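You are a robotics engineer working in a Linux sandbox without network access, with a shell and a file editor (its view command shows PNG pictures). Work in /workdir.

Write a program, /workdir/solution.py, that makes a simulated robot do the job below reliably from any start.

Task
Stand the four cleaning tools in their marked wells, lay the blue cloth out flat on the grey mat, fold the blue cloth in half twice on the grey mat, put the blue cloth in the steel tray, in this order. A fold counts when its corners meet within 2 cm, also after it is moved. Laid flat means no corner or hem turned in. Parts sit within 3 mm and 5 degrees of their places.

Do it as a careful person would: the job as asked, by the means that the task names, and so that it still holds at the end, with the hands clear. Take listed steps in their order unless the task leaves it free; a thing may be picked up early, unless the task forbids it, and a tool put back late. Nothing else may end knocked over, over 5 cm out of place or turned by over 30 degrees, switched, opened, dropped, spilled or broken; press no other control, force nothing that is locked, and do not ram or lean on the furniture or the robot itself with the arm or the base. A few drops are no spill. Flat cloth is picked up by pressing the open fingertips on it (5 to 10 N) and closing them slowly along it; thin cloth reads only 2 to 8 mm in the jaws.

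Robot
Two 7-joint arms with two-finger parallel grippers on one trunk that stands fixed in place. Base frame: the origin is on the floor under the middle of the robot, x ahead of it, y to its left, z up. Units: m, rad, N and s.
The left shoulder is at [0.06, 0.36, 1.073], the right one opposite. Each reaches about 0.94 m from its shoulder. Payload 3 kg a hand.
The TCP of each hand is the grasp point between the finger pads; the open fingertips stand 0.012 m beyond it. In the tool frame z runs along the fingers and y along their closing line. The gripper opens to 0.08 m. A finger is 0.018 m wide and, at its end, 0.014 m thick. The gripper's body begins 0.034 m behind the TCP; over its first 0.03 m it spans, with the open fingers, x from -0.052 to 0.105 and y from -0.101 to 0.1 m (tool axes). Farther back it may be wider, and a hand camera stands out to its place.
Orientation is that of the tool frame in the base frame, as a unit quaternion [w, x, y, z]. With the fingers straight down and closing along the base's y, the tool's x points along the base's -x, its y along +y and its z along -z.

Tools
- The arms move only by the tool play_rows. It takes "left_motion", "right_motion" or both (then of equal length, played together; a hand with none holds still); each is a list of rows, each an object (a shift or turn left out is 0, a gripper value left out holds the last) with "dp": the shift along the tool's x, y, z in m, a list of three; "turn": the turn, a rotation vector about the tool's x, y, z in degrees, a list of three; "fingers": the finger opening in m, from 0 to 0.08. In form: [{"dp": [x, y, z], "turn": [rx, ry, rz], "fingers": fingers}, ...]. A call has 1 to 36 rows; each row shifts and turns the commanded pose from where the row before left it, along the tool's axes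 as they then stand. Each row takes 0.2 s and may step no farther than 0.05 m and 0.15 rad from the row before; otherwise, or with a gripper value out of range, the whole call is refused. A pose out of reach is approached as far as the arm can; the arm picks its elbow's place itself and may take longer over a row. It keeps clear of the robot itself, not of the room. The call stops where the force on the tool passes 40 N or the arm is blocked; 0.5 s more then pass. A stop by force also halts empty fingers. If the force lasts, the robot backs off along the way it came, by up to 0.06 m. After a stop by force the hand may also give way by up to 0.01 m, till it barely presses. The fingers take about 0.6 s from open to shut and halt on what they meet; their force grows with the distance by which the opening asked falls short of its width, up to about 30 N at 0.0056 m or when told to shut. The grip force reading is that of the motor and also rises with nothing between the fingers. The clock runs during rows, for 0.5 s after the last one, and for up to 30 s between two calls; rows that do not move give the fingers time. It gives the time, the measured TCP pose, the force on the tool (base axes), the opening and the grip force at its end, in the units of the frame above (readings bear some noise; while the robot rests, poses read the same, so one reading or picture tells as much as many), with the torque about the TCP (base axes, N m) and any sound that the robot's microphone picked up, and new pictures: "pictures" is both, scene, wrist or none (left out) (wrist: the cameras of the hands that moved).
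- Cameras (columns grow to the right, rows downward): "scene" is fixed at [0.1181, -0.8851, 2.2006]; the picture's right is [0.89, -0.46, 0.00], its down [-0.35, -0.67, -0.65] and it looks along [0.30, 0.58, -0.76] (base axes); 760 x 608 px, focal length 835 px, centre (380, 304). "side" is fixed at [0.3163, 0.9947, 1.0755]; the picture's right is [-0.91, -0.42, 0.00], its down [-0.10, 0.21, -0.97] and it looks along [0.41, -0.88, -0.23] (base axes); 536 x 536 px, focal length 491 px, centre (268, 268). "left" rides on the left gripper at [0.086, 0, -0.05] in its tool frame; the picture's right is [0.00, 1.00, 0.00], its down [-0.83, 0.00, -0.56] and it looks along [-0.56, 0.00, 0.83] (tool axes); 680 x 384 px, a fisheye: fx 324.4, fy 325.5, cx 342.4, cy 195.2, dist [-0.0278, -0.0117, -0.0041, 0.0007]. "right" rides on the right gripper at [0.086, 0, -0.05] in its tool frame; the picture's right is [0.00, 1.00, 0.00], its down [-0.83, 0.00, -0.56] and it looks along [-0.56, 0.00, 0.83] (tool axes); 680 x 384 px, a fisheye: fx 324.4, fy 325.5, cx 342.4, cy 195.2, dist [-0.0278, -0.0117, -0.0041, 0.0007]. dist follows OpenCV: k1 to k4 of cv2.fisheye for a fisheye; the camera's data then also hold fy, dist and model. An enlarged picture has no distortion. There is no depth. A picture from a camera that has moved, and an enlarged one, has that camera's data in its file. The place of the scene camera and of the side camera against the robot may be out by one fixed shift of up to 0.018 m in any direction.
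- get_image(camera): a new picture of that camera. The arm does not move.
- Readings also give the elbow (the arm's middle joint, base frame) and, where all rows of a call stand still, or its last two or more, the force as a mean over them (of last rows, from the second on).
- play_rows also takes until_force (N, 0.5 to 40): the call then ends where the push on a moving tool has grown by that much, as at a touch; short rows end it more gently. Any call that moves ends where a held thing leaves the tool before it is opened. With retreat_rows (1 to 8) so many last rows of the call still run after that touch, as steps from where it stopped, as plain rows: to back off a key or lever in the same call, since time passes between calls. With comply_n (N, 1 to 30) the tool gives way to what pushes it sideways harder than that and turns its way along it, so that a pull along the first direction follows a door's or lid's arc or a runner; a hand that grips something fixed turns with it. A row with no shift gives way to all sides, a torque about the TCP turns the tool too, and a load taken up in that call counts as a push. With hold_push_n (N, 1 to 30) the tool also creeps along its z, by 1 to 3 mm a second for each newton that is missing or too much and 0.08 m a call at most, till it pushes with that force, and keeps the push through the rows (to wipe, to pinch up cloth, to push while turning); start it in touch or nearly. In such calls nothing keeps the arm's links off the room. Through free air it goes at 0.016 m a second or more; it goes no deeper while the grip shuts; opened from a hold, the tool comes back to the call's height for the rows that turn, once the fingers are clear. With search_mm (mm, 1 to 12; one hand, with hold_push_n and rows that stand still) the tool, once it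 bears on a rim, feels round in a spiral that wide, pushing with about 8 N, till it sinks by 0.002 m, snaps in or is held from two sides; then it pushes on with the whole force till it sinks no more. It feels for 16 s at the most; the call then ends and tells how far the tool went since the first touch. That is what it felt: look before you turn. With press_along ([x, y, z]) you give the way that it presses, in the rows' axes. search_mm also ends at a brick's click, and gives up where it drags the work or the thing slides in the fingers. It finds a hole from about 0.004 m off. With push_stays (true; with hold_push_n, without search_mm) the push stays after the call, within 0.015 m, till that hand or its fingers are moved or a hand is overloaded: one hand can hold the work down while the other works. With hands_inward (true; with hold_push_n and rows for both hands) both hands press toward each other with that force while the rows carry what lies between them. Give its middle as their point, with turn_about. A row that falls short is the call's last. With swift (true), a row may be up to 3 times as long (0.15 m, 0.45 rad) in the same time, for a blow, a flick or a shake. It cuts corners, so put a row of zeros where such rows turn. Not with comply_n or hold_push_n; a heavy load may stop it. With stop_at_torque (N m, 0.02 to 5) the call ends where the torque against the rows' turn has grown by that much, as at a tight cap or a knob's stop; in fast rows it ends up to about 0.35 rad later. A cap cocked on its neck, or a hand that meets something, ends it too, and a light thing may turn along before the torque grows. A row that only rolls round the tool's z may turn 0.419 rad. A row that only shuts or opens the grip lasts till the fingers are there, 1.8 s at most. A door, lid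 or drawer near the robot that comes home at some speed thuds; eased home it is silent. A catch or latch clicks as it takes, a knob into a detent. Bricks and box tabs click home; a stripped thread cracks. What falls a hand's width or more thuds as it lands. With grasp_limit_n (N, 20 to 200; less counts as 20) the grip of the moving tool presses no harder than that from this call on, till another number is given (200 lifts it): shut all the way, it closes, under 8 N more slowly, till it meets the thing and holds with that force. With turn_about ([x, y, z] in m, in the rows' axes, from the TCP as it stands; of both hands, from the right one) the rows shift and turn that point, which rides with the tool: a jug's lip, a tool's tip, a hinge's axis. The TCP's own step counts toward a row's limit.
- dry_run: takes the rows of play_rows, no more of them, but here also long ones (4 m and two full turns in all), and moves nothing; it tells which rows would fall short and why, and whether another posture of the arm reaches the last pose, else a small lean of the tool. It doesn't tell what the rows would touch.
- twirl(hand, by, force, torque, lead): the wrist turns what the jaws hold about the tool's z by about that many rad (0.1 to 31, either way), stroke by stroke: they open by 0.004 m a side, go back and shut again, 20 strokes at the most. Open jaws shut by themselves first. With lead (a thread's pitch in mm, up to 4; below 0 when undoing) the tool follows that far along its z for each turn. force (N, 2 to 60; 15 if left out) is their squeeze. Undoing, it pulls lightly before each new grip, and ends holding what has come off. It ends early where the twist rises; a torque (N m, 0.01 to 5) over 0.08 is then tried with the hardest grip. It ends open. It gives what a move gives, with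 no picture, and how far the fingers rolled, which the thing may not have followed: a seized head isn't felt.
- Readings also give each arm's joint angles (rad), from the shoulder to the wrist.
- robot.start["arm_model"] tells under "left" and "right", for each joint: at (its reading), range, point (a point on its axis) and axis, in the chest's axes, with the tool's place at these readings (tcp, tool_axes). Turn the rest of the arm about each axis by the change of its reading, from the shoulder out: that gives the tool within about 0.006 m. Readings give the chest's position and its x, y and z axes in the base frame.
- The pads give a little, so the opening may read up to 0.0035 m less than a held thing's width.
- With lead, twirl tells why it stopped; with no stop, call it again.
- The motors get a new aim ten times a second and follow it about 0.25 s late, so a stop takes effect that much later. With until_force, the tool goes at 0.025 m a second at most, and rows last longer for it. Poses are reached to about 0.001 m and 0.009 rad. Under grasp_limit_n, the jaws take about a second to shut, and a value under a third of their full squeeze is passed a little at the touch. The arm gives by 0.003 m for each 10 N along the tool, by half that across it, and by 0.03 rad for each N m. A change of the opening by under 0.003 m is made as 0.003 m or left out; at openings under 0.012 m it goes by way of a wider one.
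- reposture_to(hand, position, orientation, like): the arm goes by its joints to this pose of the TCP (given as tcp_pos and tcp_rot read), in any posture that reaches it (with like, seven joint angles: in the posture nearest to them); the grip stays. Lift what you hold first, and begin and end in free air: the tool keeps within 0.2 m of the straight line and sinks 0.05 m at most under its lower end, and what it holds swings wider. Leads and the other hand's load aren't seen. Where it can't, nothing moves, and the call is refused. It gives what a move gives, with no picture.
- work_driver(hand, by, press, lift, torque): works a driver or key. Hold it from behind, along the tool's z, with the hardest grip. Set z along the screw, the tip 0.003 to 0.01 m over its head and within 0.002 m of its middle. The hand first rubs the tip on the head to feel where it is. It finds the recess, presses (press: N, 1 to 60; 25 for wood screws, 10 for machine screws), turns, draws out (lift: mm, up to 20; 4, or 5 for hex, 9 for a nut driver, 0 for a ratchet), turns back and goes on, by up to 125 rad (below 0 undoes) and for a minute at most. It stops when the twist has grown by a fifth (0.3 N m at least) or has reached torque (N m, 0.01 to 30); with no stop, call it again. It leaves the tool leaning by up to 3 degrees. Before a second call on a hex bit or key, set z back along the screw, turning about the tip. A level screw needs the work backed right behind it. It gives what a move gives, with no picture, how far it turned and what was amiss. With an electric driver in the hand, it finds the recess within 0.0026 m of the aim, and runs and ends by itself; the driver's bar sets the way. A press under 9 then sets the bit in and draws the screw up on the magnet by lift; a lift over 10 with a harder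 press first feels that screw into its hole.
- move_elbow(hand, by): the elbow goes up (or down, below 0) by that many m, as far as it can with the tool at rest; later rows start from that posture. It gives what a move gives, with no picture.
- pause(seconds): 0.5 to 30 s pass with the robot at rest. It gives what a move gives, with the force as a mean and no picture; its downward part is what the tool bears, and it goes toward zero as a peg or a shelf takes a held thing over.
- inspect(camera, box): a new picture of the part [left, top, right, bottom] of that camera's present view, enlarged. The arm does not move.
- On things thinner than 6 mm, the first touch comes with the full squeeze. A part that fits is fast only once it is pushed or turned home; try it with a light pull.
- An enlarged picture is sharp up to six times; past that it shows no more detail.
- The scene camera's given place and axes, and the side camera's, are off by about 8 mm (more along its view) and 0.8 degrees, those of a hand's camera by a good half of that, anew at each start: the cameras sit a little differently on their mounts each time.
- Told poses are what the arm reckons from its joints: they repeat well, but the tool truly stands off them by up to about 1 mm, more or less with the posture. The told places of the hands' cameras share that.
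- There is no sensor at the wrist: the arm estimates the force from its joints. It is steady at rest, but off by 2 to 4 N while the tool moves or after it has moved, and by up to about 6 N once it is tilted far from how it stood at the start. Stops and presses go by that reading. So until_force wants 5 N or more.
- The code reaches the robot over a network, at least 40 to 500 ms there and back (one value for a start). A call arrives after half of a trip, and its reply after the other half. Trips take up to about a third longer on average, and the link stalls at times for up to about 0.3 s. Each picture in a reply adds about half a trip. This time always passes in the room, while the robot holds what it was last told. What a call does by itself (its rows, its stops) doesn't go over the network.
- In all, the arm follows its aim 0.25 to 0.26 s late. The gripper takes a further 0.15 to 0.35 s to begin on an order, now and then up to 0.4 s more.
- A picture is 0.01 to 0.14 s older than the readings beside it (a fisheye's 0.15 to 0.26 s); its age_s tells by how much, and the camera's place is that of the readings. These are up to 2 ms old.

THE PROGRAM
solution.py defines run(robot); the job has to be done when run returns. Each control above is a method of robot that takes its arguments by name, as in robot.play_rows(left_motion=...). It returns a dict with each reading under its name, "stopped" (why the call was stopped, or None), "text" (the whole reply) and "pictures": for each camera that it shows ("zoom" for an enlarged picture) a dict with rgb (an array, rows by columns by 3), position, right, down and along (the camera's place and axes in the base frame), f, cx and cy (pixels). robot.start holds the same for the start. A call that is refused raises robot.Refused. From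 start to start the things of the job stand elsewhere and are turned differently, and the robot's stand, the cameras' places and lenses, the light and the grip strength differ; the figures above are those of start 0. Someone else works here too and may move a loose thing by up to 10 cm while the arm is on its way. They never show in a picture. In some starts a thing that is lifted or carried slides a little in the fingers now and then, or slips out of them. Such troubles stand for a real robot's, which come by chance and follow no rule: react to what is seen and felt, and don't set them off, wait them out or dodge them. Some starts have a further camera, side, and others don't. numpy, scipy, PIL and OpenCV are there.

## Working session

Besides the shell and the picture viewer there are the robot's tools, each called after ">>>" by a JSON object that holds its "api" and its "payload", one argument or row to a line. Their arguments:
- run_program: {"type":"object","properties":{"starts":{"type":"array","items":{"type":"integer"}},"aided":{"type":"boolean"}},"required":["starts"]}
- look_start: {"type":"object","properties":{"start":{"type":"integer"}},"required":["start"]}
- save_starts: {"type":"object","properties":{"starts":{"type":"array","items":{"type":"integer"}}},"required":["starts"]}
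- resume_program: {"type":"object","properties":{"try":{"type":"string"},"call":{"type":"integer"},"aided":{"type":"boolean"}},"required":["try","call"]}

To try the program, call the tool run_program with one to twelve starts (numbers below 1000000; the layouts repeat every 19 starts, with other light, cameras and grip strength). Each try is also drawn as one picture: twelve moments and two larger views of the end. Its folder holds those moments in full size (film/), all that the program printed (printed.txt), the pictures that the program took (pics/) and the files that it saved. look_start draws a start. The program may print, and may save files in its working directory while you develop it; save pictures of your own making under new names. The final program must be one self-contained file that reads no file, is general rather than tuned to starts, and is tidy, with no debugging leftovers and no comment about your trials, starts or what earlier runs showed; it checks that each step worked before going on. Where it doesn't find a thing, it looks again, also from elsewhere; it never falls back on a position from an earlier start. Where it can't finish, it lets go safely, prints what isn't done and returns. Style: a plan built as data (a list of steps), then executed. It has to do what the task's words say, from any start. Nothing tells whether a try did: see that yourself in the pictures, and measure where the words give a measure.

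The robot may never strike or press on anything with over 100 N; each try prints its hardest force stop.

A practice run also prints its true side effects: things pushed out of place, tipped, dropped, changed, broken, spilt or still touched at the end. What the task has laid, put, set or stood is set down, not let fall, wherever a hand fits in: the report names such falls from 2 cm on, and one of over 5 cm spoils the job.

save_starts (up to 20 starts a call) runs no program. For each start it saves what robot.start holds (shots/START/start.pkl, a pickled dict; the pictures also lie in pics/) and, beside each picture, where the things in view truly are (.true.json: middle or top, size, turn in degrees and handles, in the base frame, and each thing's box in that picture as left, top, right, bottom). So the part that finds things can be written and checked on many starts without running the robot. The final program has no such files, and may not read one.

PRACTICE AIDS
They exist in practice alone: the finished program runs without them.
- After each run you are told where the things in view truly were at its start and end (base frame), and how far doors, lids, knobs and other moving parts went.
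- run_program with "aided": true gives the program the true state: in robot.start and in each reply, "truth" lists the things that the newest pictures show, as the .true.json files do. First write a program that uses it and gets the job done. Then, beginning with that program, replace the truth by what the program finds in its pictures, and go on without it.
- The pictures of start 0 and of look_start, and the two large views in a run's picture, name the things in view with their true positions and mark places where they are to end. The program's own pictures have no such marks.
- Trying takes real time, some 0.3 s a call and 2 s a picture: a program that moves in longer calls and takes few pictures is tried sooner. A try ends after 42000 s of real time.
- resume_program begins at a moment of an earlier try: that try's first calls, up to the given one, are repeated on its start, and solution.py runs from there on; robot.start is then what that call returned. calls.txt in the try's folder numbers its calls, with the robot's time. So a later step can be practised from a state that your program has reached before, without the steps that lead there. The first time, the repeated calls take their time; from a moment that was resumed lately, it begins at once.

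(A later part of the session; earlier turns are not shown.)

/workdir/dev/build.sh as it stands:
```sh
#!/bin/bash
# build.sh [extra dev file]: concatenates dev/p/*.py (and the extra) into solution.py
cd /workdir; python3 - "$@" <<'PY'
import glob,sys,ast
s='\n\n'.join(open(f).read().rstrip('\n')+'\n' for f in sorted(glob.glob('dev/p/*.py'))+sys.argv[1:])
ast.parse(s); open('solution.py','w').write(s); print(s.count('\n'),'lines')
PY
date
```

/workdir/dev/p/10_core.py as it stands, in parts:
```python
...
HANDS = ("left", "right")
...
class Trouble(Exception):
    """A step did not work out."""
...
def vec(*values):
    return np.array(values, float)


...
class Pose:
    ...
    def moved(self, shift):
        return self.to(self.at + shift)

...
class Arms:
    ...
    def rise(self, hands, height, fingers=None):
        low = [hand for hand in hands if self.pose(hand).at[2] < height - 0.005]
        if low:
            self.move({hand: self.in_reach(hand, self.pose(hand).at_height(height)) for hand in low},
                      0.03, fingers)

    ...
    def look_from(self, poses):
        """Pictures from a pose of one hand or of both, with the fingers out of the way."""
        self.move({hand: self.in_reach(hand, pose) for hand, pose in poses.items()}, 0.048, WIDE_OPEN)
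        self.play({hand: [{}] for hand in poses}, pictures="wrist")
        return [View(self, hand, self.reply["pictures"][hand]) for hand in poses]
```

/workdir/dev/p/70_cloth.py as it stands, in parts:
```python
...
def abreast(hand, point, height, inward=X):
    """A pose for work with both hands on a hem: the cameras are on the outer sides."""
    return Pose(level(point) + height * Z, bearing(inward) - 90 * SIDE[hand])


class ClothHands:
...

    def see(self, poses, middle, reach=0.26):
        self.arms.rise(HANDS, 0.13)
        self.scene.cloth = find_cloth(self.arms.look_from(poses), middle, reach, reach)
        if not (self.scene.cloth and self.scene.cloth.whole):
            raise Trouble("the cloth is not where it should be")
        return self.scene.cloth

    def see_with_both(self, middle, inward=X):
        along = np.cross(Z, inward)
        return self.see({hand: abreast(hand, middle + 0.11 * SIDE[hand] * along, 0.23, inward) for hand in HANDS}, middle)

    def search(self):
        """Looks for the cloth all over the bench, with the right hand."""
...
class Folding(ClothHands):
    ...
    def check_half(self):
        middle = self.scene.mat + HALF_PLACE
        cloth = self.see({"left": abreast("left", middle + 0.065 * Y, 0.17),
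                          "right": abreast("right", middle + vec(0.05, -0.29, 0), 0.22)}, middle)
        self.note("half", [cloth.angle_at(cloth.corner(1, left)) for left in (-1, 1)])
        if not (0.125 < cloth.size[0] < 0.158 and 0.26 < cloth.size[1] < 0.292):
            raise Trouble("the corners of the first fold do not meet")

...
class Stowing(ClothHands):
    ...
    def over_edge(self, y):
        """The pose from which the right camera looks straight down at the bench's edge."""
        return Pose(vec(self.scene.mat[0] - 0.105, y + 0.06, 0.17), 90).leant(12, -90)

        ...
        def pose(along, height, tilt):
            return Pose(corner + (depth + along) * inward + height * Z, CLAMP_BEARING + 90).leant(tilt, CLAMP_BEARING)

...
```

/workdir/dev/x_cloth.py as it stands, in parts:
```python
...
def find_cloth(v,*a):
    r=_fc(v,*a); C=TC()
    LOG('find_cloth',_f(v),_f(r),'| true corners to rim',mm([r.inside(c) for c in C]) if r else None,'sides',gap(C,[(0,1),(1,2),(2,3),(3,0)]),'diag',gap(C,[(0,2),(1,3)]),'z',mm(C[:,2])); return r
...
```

```bash
cd /workdir; grep -v "^ \|hem\|=====" /tmp/smoke/log.txt | cut -c1-150 | sed -n 3,16p
```

```text
[24 43s]    pinched [(0.002, np.float64(0.019)), (0.002, np.float64(0.019))]
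[31 60s] find_cloth (V31, V31) O(mid [0.693 0.139] turn 0.0 size [273.6, 275.2] area 0.979 whole True) | true corners to rim [-556.2, -556.2, -556.2, 
[39 69s] find_cloth (V39, V39) O(mid [0.693 0.139] turn 0.0 size [273.6, 275.2] area 0.979 whole True) | true corners to rim [-556.2, -556.2, -556.2, 
[39 69s] NOTE (flat, (90, 90, 92, 90)) | true [[0.0, 0.0, 0.0], [0.0, 0.0, 0.0], [0.0, 0.0, 0.0], [0.0, 0.0, 0.0]]
[43 76s]    pinched [(0.002, np.float64(0.019)), (0.002, np.float64(0.019))]
[49 89s] find_cloth (V49, V49) O(mid [0.6184 0.1382] turn 0.0 size [141.6, 275.2] area 0.507 whole False) | true corners to rim [-547.6, -547.6, -547.
[49 89s] PRINT Trouble: the cloth is not where it should be
[51 91s] find_cloth (V51, V51) O(mid [0.6182 0.139 ] turn 0.0 size [141.6, 275.2] area 0.507 whole True) | true corners to rim [-547.4, -547.4, -547.4
[51 91s] NOTE (flat, (94, 92, 94, 92)) | true [[0.0, 0.0, 0.0], [0.0, 0.0, 0.0], [0.0, 0.0, 0.0], [0.0, 0.0, 0.0]]
[54 96s] find_cloth (V54) O(mid [0.6176 0.1382] turn 0.0 size [143.2, 274.4] area 0.507 whole True) | true corners to rim [-546.8, -546.8, -546.8, -54
[62 108s] find_cloth (V62, V62) O(mid [0.6179 0.1392] turn 0.0 size [141.6, 274.4] area 0.507 whole True) | true corners to rim [-547.1, -547.1, -547.
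[66 115s]    pinched [(0.002, np.float64(0.019)), (0.002, np.float64(0.019))]
[68 125s] Traceback (most recent call last):
KeyError: 'half'
```

```bash
cd /workdir; python3 - <<'E'
p='dev/p/70_cloth.py'; s=open(p).read()
a=s.index('    def see(self, poses'); b=s.index('    def see_with_both')
s=s[:a]+'''    def see(self, poses, middle, reach=0.26):
        """Gives the cloth's outline as seen from some poses, and from higher up if need be."""
        self.arms.rise(HANDS, 0.13)
        views = []
        for more in (0, 0.1):
            views += self.arms.look_from({hand: pose.moved(more * Z) for hand, pose in poses.items()})
            self.scene.cloth = find_cloth(views, middle, reach + more, reach + more)
            if self.scene.cloth and self.scene.cloth.whole:
                return self.scene.cloth
        raise Trouble("the cloth is not where it should be")

'''+s[b:]
s=s.replace('abreast("left", middle + 0.065 * Y, 0.17)','abreast("left", middle + 0.06 * Y, 0.21)').replace('middle + vec(0.05, -0.29, 0), 0.22)','middle + vec(0.05, -0.28, 0), 0.24)')
open(p,'w').write(s)
E
dev/build.sh dev/x_log.py dev/x_cloth.py; time python3 dev/smoke.py 2>&1 | tail -12 | cut -c1-200; grep find_cloth /tmp/smoke/log.txt | cut -c1-112
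```

```text
1676 lines
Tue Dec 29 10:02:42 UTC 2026
The job is done.
91 calls 172 s
[12 22s] find_cloth (V12) O(mid [ 0.6172 -0.1646] turn 0.0 size [160.0, 270.4] area 0.563 whole True) | true cor
[20 36s] find_cloth (V20, V20) O(mid [ 0.6183 -0.165 ] turn 0.0 size [160.0, 270.4] area 0.564 whole True) | tru
[31 60s] find_cloth (V31, V31) O(mid [0.693 0.139] turn 0.0 size [273.6, 275.2] area 0.979 whole True) | true co
[39 69s] find_cloth (V39, V39) O(mid [0.693 0.139] turn 0.0 size [273.6, 275.2] area 0.979 whole True) | true co
[49 89s] find_cloth (V49, V49) O(mid [0.6178 0.1384] turn 0.2 size [142.2, 275.2] area 0.507 whole True) | true 
[55 101s] find_cloth (V55) O(mid [0.6181 0.0311] turn 0.0 size [142.4, 60.8] area 0.111 whole False) | true corn
[62 114s] find_cloth (V62) O(mid [0.6176 0.07  ] turn 0.0 size [141.6, 142.4] area 0.260 whole True) | true corn
[72 134s] find_cloth (V72) O(mid [ 0.633  -0.3083] turn 33.0 size [142.6, 142.6] area 0.261 whole False) | true 
[74 136s] find_cloth (V72, V74) O(mid [ 0.6328 -0.3082] turn 32.9 size [143.1, 143.0] area 0.263 whole True) | t
[78 143s] find_cloth (V78) O(mid [ 0.633  -0.3083] turn 33.0 size [142.6, 142.6] area 0.261 whole False) | true 
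[80 145s] find_cloth (V78, V80) O(mid [ 0.6328 -0.3082] turn 32.9 size [143.1, 143.0] area 0.263 whole True) | t
[90 170s] find_cloth (V90) O(mid [ 0.8622 -0.16  ] turn 0.0 size [141.6, 140.8] area 0.258 whole True) | true co
real	0m7.955s
user	0m7.289s
sys	0m0.937s
```

```bash
cd /workdir; sed -i 's/y + 0.06, 0.17), 90).leant(12, -90)/y + 0.075, 0.25), 90).leant(10, -90)/' dev/p/70_cloth.py; dev/build.sh dev/x_log.py dev/x_cloth.py; python3 dev/smoke.py 2>&1 | tail -12 | cut -c1-200; grep "find_cloth\|edge" /tmp/smoke/log.txt | cut -c1-112 | tail -6
```

```text
1676 lines
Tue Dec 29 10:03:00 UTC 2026
The job is done.
87 calls 168 s
[62 114s] find_cloth (V62) O(mid [0.6176 0.07  ] turn 0.0 size [141.6, 142.4] area 0.260 whole True) | true corn
[62 114s] ===== slide the cloth to the bench's edge
[64 118s] find_right_edge (V64, [ 0.613 -0.215  0.   ]) -> -0.3700 
[72 134s] find_cloth (V72) O(mid [ 0.633  -0.3082] turn 33.0 size [143.1, 143.0] area 0.262 whole True) | true c
[76 142s] find_cloth (V76) O(mid [ 0.633  -0.3082] turn 33.0 size [143.1, 143.0] area 0.262 whole True) | true c
[86 166s] find_cloth (V86) O(mid [ 0.8622 -0.16  ] turn 0.0 size [141.6, 140.8] area 0.258 whole True) | true co
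```

>>> {"api": "run_program", "payload": {
  "starts": [19,20,21,22,23,24,25,26,27,28,33,37],
  "aided": true
}}

```text
start 19: the program ran to its end; ended at 405 s after 205 calls; force stops 0; side effects: none; picture: runs/039_start19/film.png
truly, at the start (base frame, m): dust blower middle [0.562, 0.526, 0.797], turned 94.0 degrees; dropper bottle middle [0.863, 0.533, 0.785], turned 16.0 degrees; swab tube middle [0.634, 0.5, 0.789], turned -106.0 degrees; lens brush middle [0.76, 0.489, 0.791], turned -67.0 degrees; blue cloth middle [0.635, -0.203, 0.746], its own corners [[0.568, -0.313, 0.741], [0.723, -0.35, 0.741], [0.626, -0.121, 0.749], [0.561, -0.049, 0.741]], 51% lying open; grey mat top [0.718, 0.165, 0.742], turned -90.0 degrees; steel tray top [0.863, -0.16, 0.744], turned -90.0 degrees
truly, at the end (base frame, m): dust blower middle [0.825, 0.396, 0.803], turned 94.0 degrees; dropper bottle middle [0.751, 0.395, 0.791], turned 150.0 degrees; swab tube middle [0.683, 0.396, 0.795], turned -106.0 degrees; lens brush middle [0.621, 0.395, 0.798], turned 24.0 degrees; blue cloth middle [0.857, -0.159, 0.747], its own corners [[0.789, -0.088, 0.749], [0.794, -0.095, 0.748], [0.79, -0.098, 0.749], [0.788, -0.109, 0.75]], 26% lying open; grey mat top [0.718, 0.165, 0.742], turned -90.0 degrees; steel tray top [0.863, -0.16, 0.744], turned -90.0 degrees; thumb nut middle [0.718, 0.698, 0.746], turned 90.0 degrees; steel tray middle [0.863, -0.16, 0.752], turned -90.0 degrees; thumb nut middle [0.788, 0.698, 0.746], turned 90.0 degrees
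Trouble: the cloth is not all on the mat
The job is done.
END gap 21.0

start 20: the program ran to its end; ended at 571 s after 250 calls; force stops 0; side effects: none; picture: runs/039_start20/film.png
truly, at the start (base frame, m): dust blower middle [0.792, 0.562, 0.797], turned 124.0 degrees; dropper bottle middle [0.695, 0.59, 0.785], turned -121.0 degrees; swab tube middle [0.73, 0.542, 0.789], turned -91.0 degrees; lens brush middle [0.694, 0.522, 0.791], turned -84.0 degrees; blue cloth middle [0.565, -0.153, 0.746], its own corners [[0.492, -0.26, 0.741], [0.644, -0.306, 0.741], [0.561, -0.072, 0.749], [0.501, 0.004, 0.741]], 51% lying open; grey mat top [0.668, 0.215, 0.742], turned -90.0 degrees; steel tray top [0.813, -0.11, 0.744], turned -90.0 degrees; steel tray middle [0.813, -0.11, 0.752], turned -90.0 degrees
truly, at the end (base frame, m): dust blower middle [0.776, 0.445, 0.803], turned 125.0 degrees; dropper bottle middle [0.702, 0.445, 0.791], turned -121.0 degrees; swab tube middle [0.634, 0.444, 0.795], turned -77.0 degrees; lens brush middle [0.572, 0.445, 0.798], turned 7.0 degrees; blue cloth middle [0.621, 0.074, 0.745], its own corners [[0.678, 0.006, 0.741], [0.68, 0.009, 0.742], [0.67, -0.011, 0.741], [0.67, 0.002, 0.744]], 28% lying open; grey mat top [0.668, 0.215, 0.742], turned -90.0 degrees; steel tray top [0.813, -0.11, 0.744], turned -90.0 degrees; steel tray middle [0.813, -0.11, 0.752], turned -90.0 degrees; leaflet middle [0.982, 0.278, 0.873], turned -82.0 degrees
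Trouble: the dust blower slipped out of the fingers
Trouble: the cloth is not all on the mat
Trouble: the cloth is not all on the mat
Trouble: a pose is out of reach
Trouble: a pose is out of reach
Trouble: the corners of the first fold do not meet
Trouble: the cloth is not all on the mat
Trouble: a pose is out of reach
Not done: lay the cloth out flat on the mat
Not done: fold the cloth in half
Not done: fold the cloth in half again
Not done: slide the cloth to the bench's edge
Not done: put the cloth in the tray
Not done: take the hands away
END gap 22.4

start 21: the program ran to its end; ended at 402 s after 204 calls; force stops 0; side effects: none; picture: runs/039_start21/film.png
truly, at the start (base frame, m): dust blower middle [0.591, 0.404, 0.797], turned 59.0 degrees; dropper bottle middle [0.826, 0.402, 0.785], turned -64.0 degrees; swab tube middle [0.75, 0.365, 0.789], turned -91.0 degrees; lens brush middle [0.688, 0.413, 0.791], turned -91.0 degrees; blue cloth middle [0.591, -0.299, 0.746], its own corners [[0.503, -0.394, 0.741], [0.647, -0.462, 0.741], [0.598, -0.218, 0.75], [0.55, -0.134, 0.741]], 50% lying open; grey mat top [0.718, 0.065, 0.742], turned -90.0 degrees; steel tray top [0.863, -0.26, 0.744], turned -90.0 degrees
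truly, at the end (base frame, m): dust blower middle [0.825, 0.295, 0.803], turned 59.0 degrees; dropper bottle middle [0.751, 0.295, 0.791], turned -34.0 degrees; swab tube middle [0.684, 0.295, 0.795], turned -76.0 degrees; lens brush middle [0.621, 0.295, 0.798], turned -30.0 degrees; blue cloth middle [0.864, -0.254, 0.752], its own corners [[0.797, -0.188, 0.745], [0.801, -0.192, 0.746], [0.808, -0.187, 0.749], [0.808, -0.203, 0.759]], 23% lying open; grey mat top [0.718, 0.065, 0.742], turned -90.0 degrees; steel tray top [0.863, -0.26, 0.744], turned -90.0 degrees; thumb nut middle [0.718, 0.598, 0.746], turned 90.0 degrees; steel tray middle [0.863, -0.26, 0.752], turned -90.0 degrees; thumb nut middle [0.788, 0.598, 0.746], turned 90.0 degrees
Trouble: the cloth is not all on the mat
The job is done.
END gap 23.3

start 22: the program ran to its end; ended at 349 s after 180 calls; force stops 0; side effects: none; picture: runs/039_start22/film.png
truly, at the start (base frame, m): dust blower middle [0.575, 0.518, 0.797], turned 129.0 degrees; dropper bottle middle [0.842, 0.517, 0.785], turned 152.0 degrees; swab tube middle [0.763, 0.512, 0.789], turned -84.0 degrees; lens brush middle [0.635, 0.493, 0.791], turned -96.0 degrees; blue cloth middle [0.601, -0.191, 0.746], its own corners [[0.514, -0.286, 0.741], [0.659, -0.353, 0.741], [0.609, -0.109, 0.749], [0.559, -0.026, 0.741]], 51% lying open; grey mat top [0.718, 0.165, 0.742], turned -90.0 degrees; steel tray top [0.863, -0.16, 0.744], turned -90.0 degrees; steel tray middle [0.863, -0.16, 0.752], turned -90.0 degrees
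truly, at the end (base frame, m): dust blower middle [0.825, 0.395, 0.803], turned 129.0 degrees; dropper bottle middle [0.752, 0.396, 0.791], turned -102.0 degrees; swab tube middle [0.684, 0.395, 0.795], turned -84.0 degrees; lens brush middle [0.622, 0.394, 0.798], turned -67.0 degrees; blue cloth middle [0.859, -0.157, 0.752], its own corners [[0.798, -0.089, 0.75], [0.799, -0.089, 0.751], [0.796, -0.091, 0.754], [0.795, -0.107, 0.753]], 24% lying open; grey mat top [0.718, 0.165, 0.742], turned -90.0 degrees; steel tray top [0.863, -0.16, 0.744], turned -90.0 degrees; thumb nut middle [0.718, 0.698, 0.746], turned 90.0 degrees; steel tray middle [0.863, -0.16, 0.752], turned -90.0 degrees; thumb nut middle [0.788, 0.698, 0.746], turned 90.0 degrees
The job is done.
END gap 18.5

start 23: the program ran to its end; ended at 673 s after 286 calls; force stops 0; side effects: none; picture: runs/039_start23/film.png
truly, at the start (base frame, m): dust blower middle [0.569, 0.405, 0.797], turned 84.0 degrees; dropper bottle middle [0.563, 0.329, 0.785], turned 33.0 degrees; swab tube middle [0.782, 0.366, 0.789], turned -86.0 degrees; lens brush middle [0.655, 0.413, 0.791], turned -71.0 degrees; blue cloth middle [0.621, -0.3, 0.746], its own corners [[0.561, -0.414, 0.741], [0.718, -0.443, 0.741], [0.607, -0.22, 0.749], [0.539, -0.152, 0.741]], 51% lying open; grey mat top [0.718, 0.065, 0.742], turned -90.0 degrees; steel tray top [0.863, -0.26, 0.744], turned -90.0 degrees; thumb nut middle [0.718, 0.598, 0.746], turned 90.0 degrees; steel tray middle [0.863, -0.26, 0.752], turned -90.0 degrees; thumb nut middle [0.788, 0.598, 0.746], turned 90.0 degrees
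truly, at the end (base frame, m): dust blower middle [0.825, 0.295, 0.803], turned 83.0 degrees; dropper bottle middle [0.752, 0.295, 0.791], turned 37.0 degrees; swab tube middle [0.685, 0.295, 0.795], turned -86.0 degrees; lens brush middle [0.673, 0.011, 0.75], turned 178.0 degrees; blue cloth middle [0.621, -0.3, 0.746], its own corners [[0.561, -0.414, 0.741], [0.718, -0.443, 0.741], [0.607, -0.22, 0.749], [0.539, -0.152, 0.741]], 51% lying open; grey mat top [0.718, 0.065, 0.742], turned -90.0 degrees; steel tray top [0.863, -0.26, 0.744], turned -90.0 degrees; steel tray middle [0.863, -0.26, 0.752], turned -90.0 degrees; leaflet middle [1.024, 0.21, 0.873], turned -90.0 degrees
Trouble: stopped in row 4 (left hand): the held thing left the tool; the commanded pose is now the measured one
Trouble: the fingers missed the lens brush
Trouble: the fingers missed the lens brush
Trouble: the fingers missed the lens brush
Trouble: the fingers missed the lens brush
Trouble: the fingers missed the lens brush
Trouble: the fingers missed the lens brush
Trouble: the lens brush is not where it was
Trouble: a pose is out of reach
Trouble: a pose is out of reach
Not done: stand the four tools in their wells
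Not done: set the right camera by the mat
Not done: lay the cloth out flat on the mat
Not done: fold the cloth in half
Not done: fold the cloth in half again
Not done: slide the cloth to the bench's edge
Not done: put the cloth in the tray
Not done: take the hands away
END gap 341.6

start 24: the program ran to its end; ended at 409 s after 190 calls; force stops 0; side effects: none; picture: runs/039_start24/film.png
truly, at the start (base frame, m): dust blower middle [0.397, 0.436, 0.797], turned -87.0 degrees; dropper bottle middle [0.774, 0.473, 0.785], turned 68.0 degrees; swab tube middle [0.562, 0.49, 0.789], turned -58.0 degrees; lens brush middle [0.464, 0.42, 0.791], turned -97.0 degrees; blue cloth middle [0.434, -0.216, 0.746], its own corners [[0.363, -0.328, 0.741], [0.521, -0.365, 0.741], [0.426, -0.135, 0.749], [0.362, -0.062, 0.741]], 51% lying open; grey mat top [0.568, 0.115, 0.742], turned -90.0 degrees; steel tray top [0.713, -0.21, 0.744], turned -90.0 degrees; steel tray middle [0.713, -0.21, 0.752], turned -90.0 degrees
truly, at the end (base frame, m): dust blower middle [0.675, 0.346, 0.803], turned -87.0 degrees; dropper bottle middle [0.603, 0.345, 0.791], turned 68.0 degrees; swab tube middle [0.534, 0.344, 0.795], turned -57.0 degrees; lens brush middle [0.472, 0.345, 0.797], turned -82.0 degrees; blue cloth middle [0.636, 0.05, 0.745], its own corners [[0.684, -0.026, 0.743], [0.685, -0.029, 0.744], [0.686, -0.03, 0.745], [0.687, -0.022, 0.746]], 27% lying open; grey mat top [0.568, 0.115, 0.742], turned -90.0 degrees; steel tray top [0.713, -0.21, 0.744], turned -90.0 degrees; steel tray middle [0.713, -0.21, 0.752], turned -90.0 degrees; leaflet middle [0.918, 0.24, 0.873], turned -92.0 degrees
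Trouble: a pose is out of reach
Trouble: a pose is out of reach
Trouble: the corners of the first fold do not meet
Trouble: a corner or hem of the cloth is turned in
Trouble: a pose is out of reach
Trouble: a pose is out of reach
Trouble: a pose is out of reach
Not done: lay the cloth out flat on the mat
Not done: fold the cloth in half
Not done: fold the cloth in half again
Not done: slide the cloth to the bench's edge
Not done: put the cloth in the tray
Not done: take the hands away
END gap 8.1

start 25: the program ran to its end; ended at 487 s after 236 calls; force stops 0; side effects: none; picture: runs/039_start25/film.png
truly, at the start (base frame, m): dust blower middle [0.577, 0.46, 0.797], turned 70.0 degrees; dropper bottle middle [0.649, 0.496, 0.785], turned -121.0 degrees; swab tube middle [0.854, 0.47, 0.789], turned -86.0 degrees; lens brush middle [0.751, 0.453, 0.791], turned -117.0 degrees; blue cloth middle [0.628, -0.226, 0.746], its own corners [[0.56, -0.337, 0.741], [0.716, -0.374, 0.741], [0.619, -0.144, 0.749], [0.555, -0.073, 0.741]], 52% lying open; grey mat top [0.768, 0.115, 0.742], turned -90.0 degrees; steel tray top [0.913, -0.21, 0.744], turned -90.0 degrees; thumb nut middle [0.768, 0.648, 0.746], turned 90.0 degrees
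truly, at the end (base frame, m): dust blower middle [0.875, 0.346, 0.803], turned 70.0 degrees; dropper bottle middle [0.802, 0.346, 0.791], turned -61.0 degrees; swab tube middle [0.734, 0.345, 0.795], turned -26.0 degrees; lens brush middle [0.672, 0.345, 0.798], turned -57.0 degrees; blue cloth middle [0.891, -0.211, 0.747], its own corners [[0.827, -0.144, 0.745], [0.828, -0.148, 0.746], [0.827, -0.143, 0.747], [0.827, -0.158, 0.748]], 26% lying open; grey mat top [0.768, 0.115, 0.742], turned -90.0 degrees; steel tray top [0.913, -0.21, 0.744], turned -90.0 degrees; steel tray middle [0.913, -0.21, 0.752], turned -90.0 degrees; thumb nut middle [0.768, 0.648, 0.746], turned 90.0 degrees; thumb nut middle [0.838, 0.648, 0.746], turned 90.0 degrees
Trouble: the cloth is not all on the mat
Trouble: the cloth is not where it should be
Trouble: the cloth is not where it should be
Trouble: the cloth is not where it should be
Trouble: the cloth is not where it should be
Trouble: the cloth is not where it should be
Trouble: a pose is out of reach
Trouble: a pose is out of reach
Not done: lay the cloth out flat on the mat
Not done: fold the cloth in half
Not done: fold the cloth in half again
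Not done: slide the cloth to the bench's edge
Not done: put the cloth in the tray
Not done: take the hands away
END gap 15.0

start 26: the program ran to its end; ended at 526 s after 240 calls; force stops 0; side effects: none; picture: runs/039_start26/film.png
truly, at the start (base frame, m): dust blower middle [0.524, 0.376, 0.797], turned -86.0 degrees; dropper bottle middle [0.614, 0.437, 0.785], turned 36.0 degrees; swab tube middle [0.744, 0.397, 0.789], turned -72.0 degrees; lens brush middle [0.681, 0.405, 0.791], turned -58.0 degrees; blue cloth middle [0.537, -0.288, 0.746], its own corners [[0.483, -0.405, 0.741], [0.641, -0.425, 0.741], [0.52, -0.208, 0.749], [0.447, -0.144, 0.741]], 51% lying open; grey mat top [0.618, 0.065, 0.742], turned -90.0 degrees; steel tray top [0.763, -0.26, 0.744], turned -90.0 degrees; steel tray middle [0.763, -0.26, 0.752], turned -90.0 degrees; thumb nut middle [0.618, 0.598, 0.746], turned 90.0 degrees; cooling plate middle [0.643, 0.698, 0.745], turned -90.0 degrees
truly, at the end (base frame, m): dust blower middle [0.725, 0.296, 0.803], turned -87.0 degrees; dropper bottle middle [0.652, 0.295, 0.791], turned 126.0 degrees; swab tube middle [0.584, 0.295, 0.795], turned -72.0 degrees; lens brush middle [0.522, 0.295, 0.797], turned 1.0 degrees; blue cloth middle [0.525, -0.033, 0.746], its own corners [[0.59, -0.099, 0.743], [0.588, -0.097, 0.745], [0.586, -0.108, 0.751], [0.581, -0.092, 0.75]], 28% lying open; grey mat top [0.618, 0.065, 0.742], turned -90.0 degrees; steel tray top [0.763, -0.26, 0.744], turned -90.0 degrees; steel tray middle [0.763, -0.26, 0.752], turned -90.0 degrees
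Trouble: stopped in row 11 (left hand): the held thing left the tool; the commanded pose is now the measured one
Trouble: the cloth is not all on the mat
Trouble: the cloth is not all on the mat
Trouble: a pose is out of reach
Trouble: a pose is out of reach
Trouble: a pose is out of reach
Trouble: a pose is out of reach
Trouble: a pose is out of reach
Trouble: a pose is out of reach
Not done: lay the cloth out flat on the mat
Not done: fold the cloth in half
Not done: fold the cloth in half again
Not done: slide the cloth to the bench's edge
Not done: put the cloth in the tray
Not done: take the hands away
END gap 16.8

start 27: the program ran to its end; ended at 598 s after 270 calls; force stops 0; side effects: none; picture: runs/039_start27/film.png
truly, at the start (base frame, m): dust blower middle [0.487, 0.431, 0.797], turned 128.0 degrees; dropper bottle middle [0.734, 0.406, 0.785], turned 42.0 degrees; swab tube middle [0.601, 0.434, 0.789], turned -103.0 degrees; lens brush middle [0.631, 0.381, 0.791], turned -92.0 degrees; blue cloth middle [0.497, -0.282, 0.746], its own corners [[0.449, -0.404, 0.741], [0.609, -0.414, 0.741], [0.475, -0.204, 0.749], [0.398, -0.144, 0.741]], 51% lying open; grey mat top [0.618, 0.065, 0.742], turned -90.0 degrees; steel tray top [0.763, -0.26, 0.744], turned -90.0 degrees; steel tray middle [0.763, -0.26, 0.752], turned -90.0 degrees; thumb nut middle [0.618, 0.598, 0.746], turned 90.0 degrees
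truly, at the end (base frame, m): dust blower middle [0.725, 0.295, 0.803], turned 164.0 degrees; dropper bottle middle [0.652, 0.295, 0.791], turned 27.0 degrees; swab tube middle [0.585, 0.295, 0.795], turned -102.0 degrees; lens brush middle [0.522, 0.295, 0.798], turned -2.0 degrees; blue cloth middle [0.756, -0.26, 0.747], its own corners [[0.692, -0.189, 0.747], [0.694, -0.19, 0.748], [0.695, -0.196, 0.749], [0.696, -0.207, 0.75]], 27% lying open; grey mat top [0.618, 0.065, 0.742], turned -90.0 degrees; steel tray top [0.763, -0.26, 0.744], turned -90.0 degrees; thumb nut middle [0.618, 0.598, 0.746], turned 90.0 degrees; steel tray middle [0.763, -0.26, 0.752], turned -90.0 degrees; thumb nut middle [0.688, 0.598, 0.746], turned 90.0 degrees
Trouble: the dust blower slipped out of the fingers
Trouble: a pose is out of reach
The job is done.
END gap 18.7

start 28: the program ran to its end; ended at 515 s after 238 calls; force stops 0; side effects: none; picture: runs/039_start28/film.png
truly, at the start (base frame, m): dust blower middle [0.56, 0.563, 0.797], turned -99.0 degrees; dropper bottle middle [0.784, 0.498, 0.785], turned -113.0 degrees; swab tube middle [0.839, 0.432, 0.789], turned -56.0 degrees; lens brush middle [0.601, 0.491, 0.791], turned -64.0 degrees; blue cloth middle [0.548, -0.184, 0.746], its own corners [[0.459, -0.277, 0.741], [0.601, -0.348, 0.741], [0.558, -0.103, 0.749], [0.511, -0.018, 0.741]], 51% lying open; grey mat top [0.668, 0.165, 0.742], turned -90.0 degrees; steel tray top [0.813, -0.16, 0.744], turned -90.0 degrees; steel tray middle [0.813, -0.16, 0.752], turned -90.0 degrees
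truly, at the end (base frame, m): dust blower middle [0.775, 0.395, 0.803], turned -99.0 degrees; dropper bottle middle [0.702, 0.396, 0.791], turned -113.0 degrees; swab tube middle [0.634, 0.395, 0.795], turned -56.0 degrees; lens brush middle [0.572, 0.395, 0.798], turned -19.0 degrees; blue cloth middle [0.812, -0.161, 0.751], its own corners [[0.745, -0.094, 0.747], [0.749, -0.096, 0.749], [0.749, -0.093, 0.75], [0.747, -0.106, 0.749]], 25% lying open; grey mat top [0.668, 0.165, 0.742], turned -90.0 degrees; steel tray top [0.813, -0.16, 0.744], turned -90.0 degrees; thumb nut middle [0.668, 0.698, 0.746], turned 90.0 degrees; steel tray middle [0.813, -0.16, 0.752], turned -90.0 degrees; thumb nut middle [0.738, 0.698, 0.746], turned 90.0 degrees
Trouble: the cloth is not all on the mat
Trouble: the cloth is not all on the mat
The job is done.
END gap 13.2

start 33: the program ran to its end; ended at 412 s after 179 calls; force stops 0; side effects: none; picture: runs/039_start33/film.png
truly, at the start (base frame, m): dust blower middle [0.789, 0.495, 0.797], turned -8.0 degrees; dropper bottle middle [0.702, 0.55, 0.785], turned 155.0 degrees; swab tube middle [0.646, 0.509, 0.789], turned -107.0 degrees; lens brush middle [0.524, 0.487, 0.791], turned -70.0 degrees; blue cloth middle [0.539, -0.182, 0.746], its own corners [[0.468, -0.293, 0.741], [0.624, -0.333, 0.741], [0.533, -0.1, 0.749], [0.469, -0.028, 0.741]], 51% lying open; grey mat top [0.618, 0.165, 0.742], turned -90.0 degrees; steel tray top [0.763, -0.16, 0.744], turned -90.0 degrees; steel tray middle [0.763, -0.16, 0.752], turned -90.0 degrees; leaflet middle [0.921, 0.233, 0.873], turned -88.0 degrees
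truly, at the end (base frame, m): dust blower middle [0.725, 0.395, 0.803], turned -7.0 degrees; dropper bottle middle [0.652, 0.395, 0.791], turned 155.0 degrees; swab tube middle [0.585, 0.395, 0.795], turned -107.0 degrees; lens brush middle [0.522, 0.395, 0.798], turned -39.0 degrees; blue cloth middle [0.761, -0.163, 0.752], its own corners [[0.696, -0.096, 0.746], [0.698, -0.098, 0.747], [0.694, -0.098, 0.748], [0.696, -0.112, 0.749]], 25% lying open; grey mat top [0.618, 0.165, 0.742], turned -90.0 degrees; steel tray top [0.763, -0.16, 0.744], turned -90.0 degrees; thumb nut middle [0.618, 0.698, 0.746], turned 90.0 degrees; steel tray middle [0.763, -0.16, 0.752], turned -90.0 degrees; thumb nut middle [0.688, 0.698, 0.746], turned 90.0 degrees
The job is done.
END gap 16.3

start 37: the program ran to its end; ended at 593 s after 259 calls; force stops 0; side effects: none; picture: runs/039_start37/film.png
truly, at the start (base frame, m): dust blower middle [0.717, 0.352, 0.797], turned -40.0 degrees; dropper bottle middle [0.74, 0.434, 0.785], turned 156.0 degrees; swab tube middle [0.602, 0.435, 0.789], turned -95.0 degrees; lens brush middle [0.535, 0.392, 0.791], turned -89.0 degrees; blue cloth middle [0.418, -0.266, 0.746], its own corners [[0.351, -0.378, 0.741], [0.507, -0.414, 0.741], [0.409, -0.185, 0.749], [0.344, -0.113, 0.741]], 51% lying open; grey mat top [0.568, 0.065, 0.742], turned -90.0 degrees; steel tray top [0.713, -0.26, 0.744], turned -90.0 degrees; steel tray middle [0.713, -0.26, 0.752], turned -90.0 degrees; thumb nut middle [0.568, 0.598, 0.746], turned 90.0 degrees
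truly, at the end (base frame, m): dust blower middle [0.675, 0.295, 0.803], turned -39.0 degrees; dropper bottle middle [0.602, 0.296, 0.791], turned -174.0 degrees; swab tube middle [0.534, 0.296, 0.795], turned -96.0 degrees; lens brush middle [0.472, 0.295, 0.798], turned -29.0 degrees; blue cloth middle [0.484, 0.062, 0.747], its own corners [[0.506, 0.164, 0.753], [0.55, 0.156, 0.747], [0.638, 0.009, 0.745], [0.43, -0.077, 0.752]], 59% lying open; grey mat top [0.568, 0.065, 0.742], turned -90.0 degrees; steel tray top [0.713, -0.26, 0.744], turned -90.0 degrees; steel tray middle [0.713, -0.26, 0.752], turned -90.0 degrees; leaflet middle [0.893, 0.115, 0.873], turned -89.0 degrees
Trouble: a pose is out of reach
Trouble: a pose is out of reach
Trouble: the corners of the first fold do not meet
Trouble: a corner or hem of the cloth is turned in
Trouble: a corner or hem of the cloth is turned in
Trouble: the cloth is not all on the mat
Trouble: a corner or hem of the cloth is turned in
Not done: lay the cloth out flat on the mat
Not done: fold the cloth in half
Not done: fold the cloth in half again
Not done: slide the cloth to the bench's edge
Not done: put the cloth in the tray
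Not done: take the hands away
END gap 262.1
```

```bash
cd /workdir; ls dev dev/p; wc -l dev/p/*.py; cat dev/l.sh; cat dev/build.sh
```

```text
dev:
S.pkl
base.py
base2.py
base3.py
base4.py
base5.py
base6.py
base7.py
base8.py
base9.py
build.sh
cam.py
crop.py
dr.py
dr2.py
f2.py
fn.py
l.sh
lg.sh
m.py
m0.jpg
m1.jpg
m2.jpg
m3.jpg
mk.sh
mont.py
o.jpg
o2.jpg
off.py
p
p_035
smoke.py
sumr.py
t1.py
t2.py
t3.py
t4.py
t5.py
t6.py
t7.py
t8.py
tr.py
x_cloth.py
x_collect.py
x_kin.py
x_log.py
x_prof.py
x_tools.py
zm.py

dev/p:
10_core.py
20_mat.py
30_tools.py
40_survey.py
50_rack.py
60_cloth_sight.py
70_cloth.py
90_plan.py
  294 dev/p/10_core.py
  109 dev/p/20_mat.py
  305 dev/p/30_tools.py
   62 dev/p/40_survey.py
  310 dev/p/50_rack.py
  104 dev/p/60_cloth_sight.py
  314 dev/p/70_cloth.py
   58 dev/p/90_plan.py
 1556 total
#!/bin/bash
# l.sh RUN_startS [pattern]
grep -v '^\[.*\] plan\|find_well\|^  File\|^    \|^Traceback' runs/$1/log.txt | grep -E "${2:-.}" | sed 's/ 0\./ ./g; s/-0\./-./g; s/\[0\./[./g; s/  */ /g' | cut -c1-${3:-260}
#!/bin/bash
# build.sh [extra dev file]: concatenates dev/p/*.py (and the extra) into solution.py
cd /workdir; python3 - "$@" <<'PY'
import glob,sys,ast
s='\n\n'.join(open(f).read().rstrip('\n')+'\n' for f in sorted(glob.glob('dev/p/*.py'))+sys.argv[1:])
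ast.parse(s); open('solution.py','w').write(s); print(s.count('\n'),'lines')
PY
date
```

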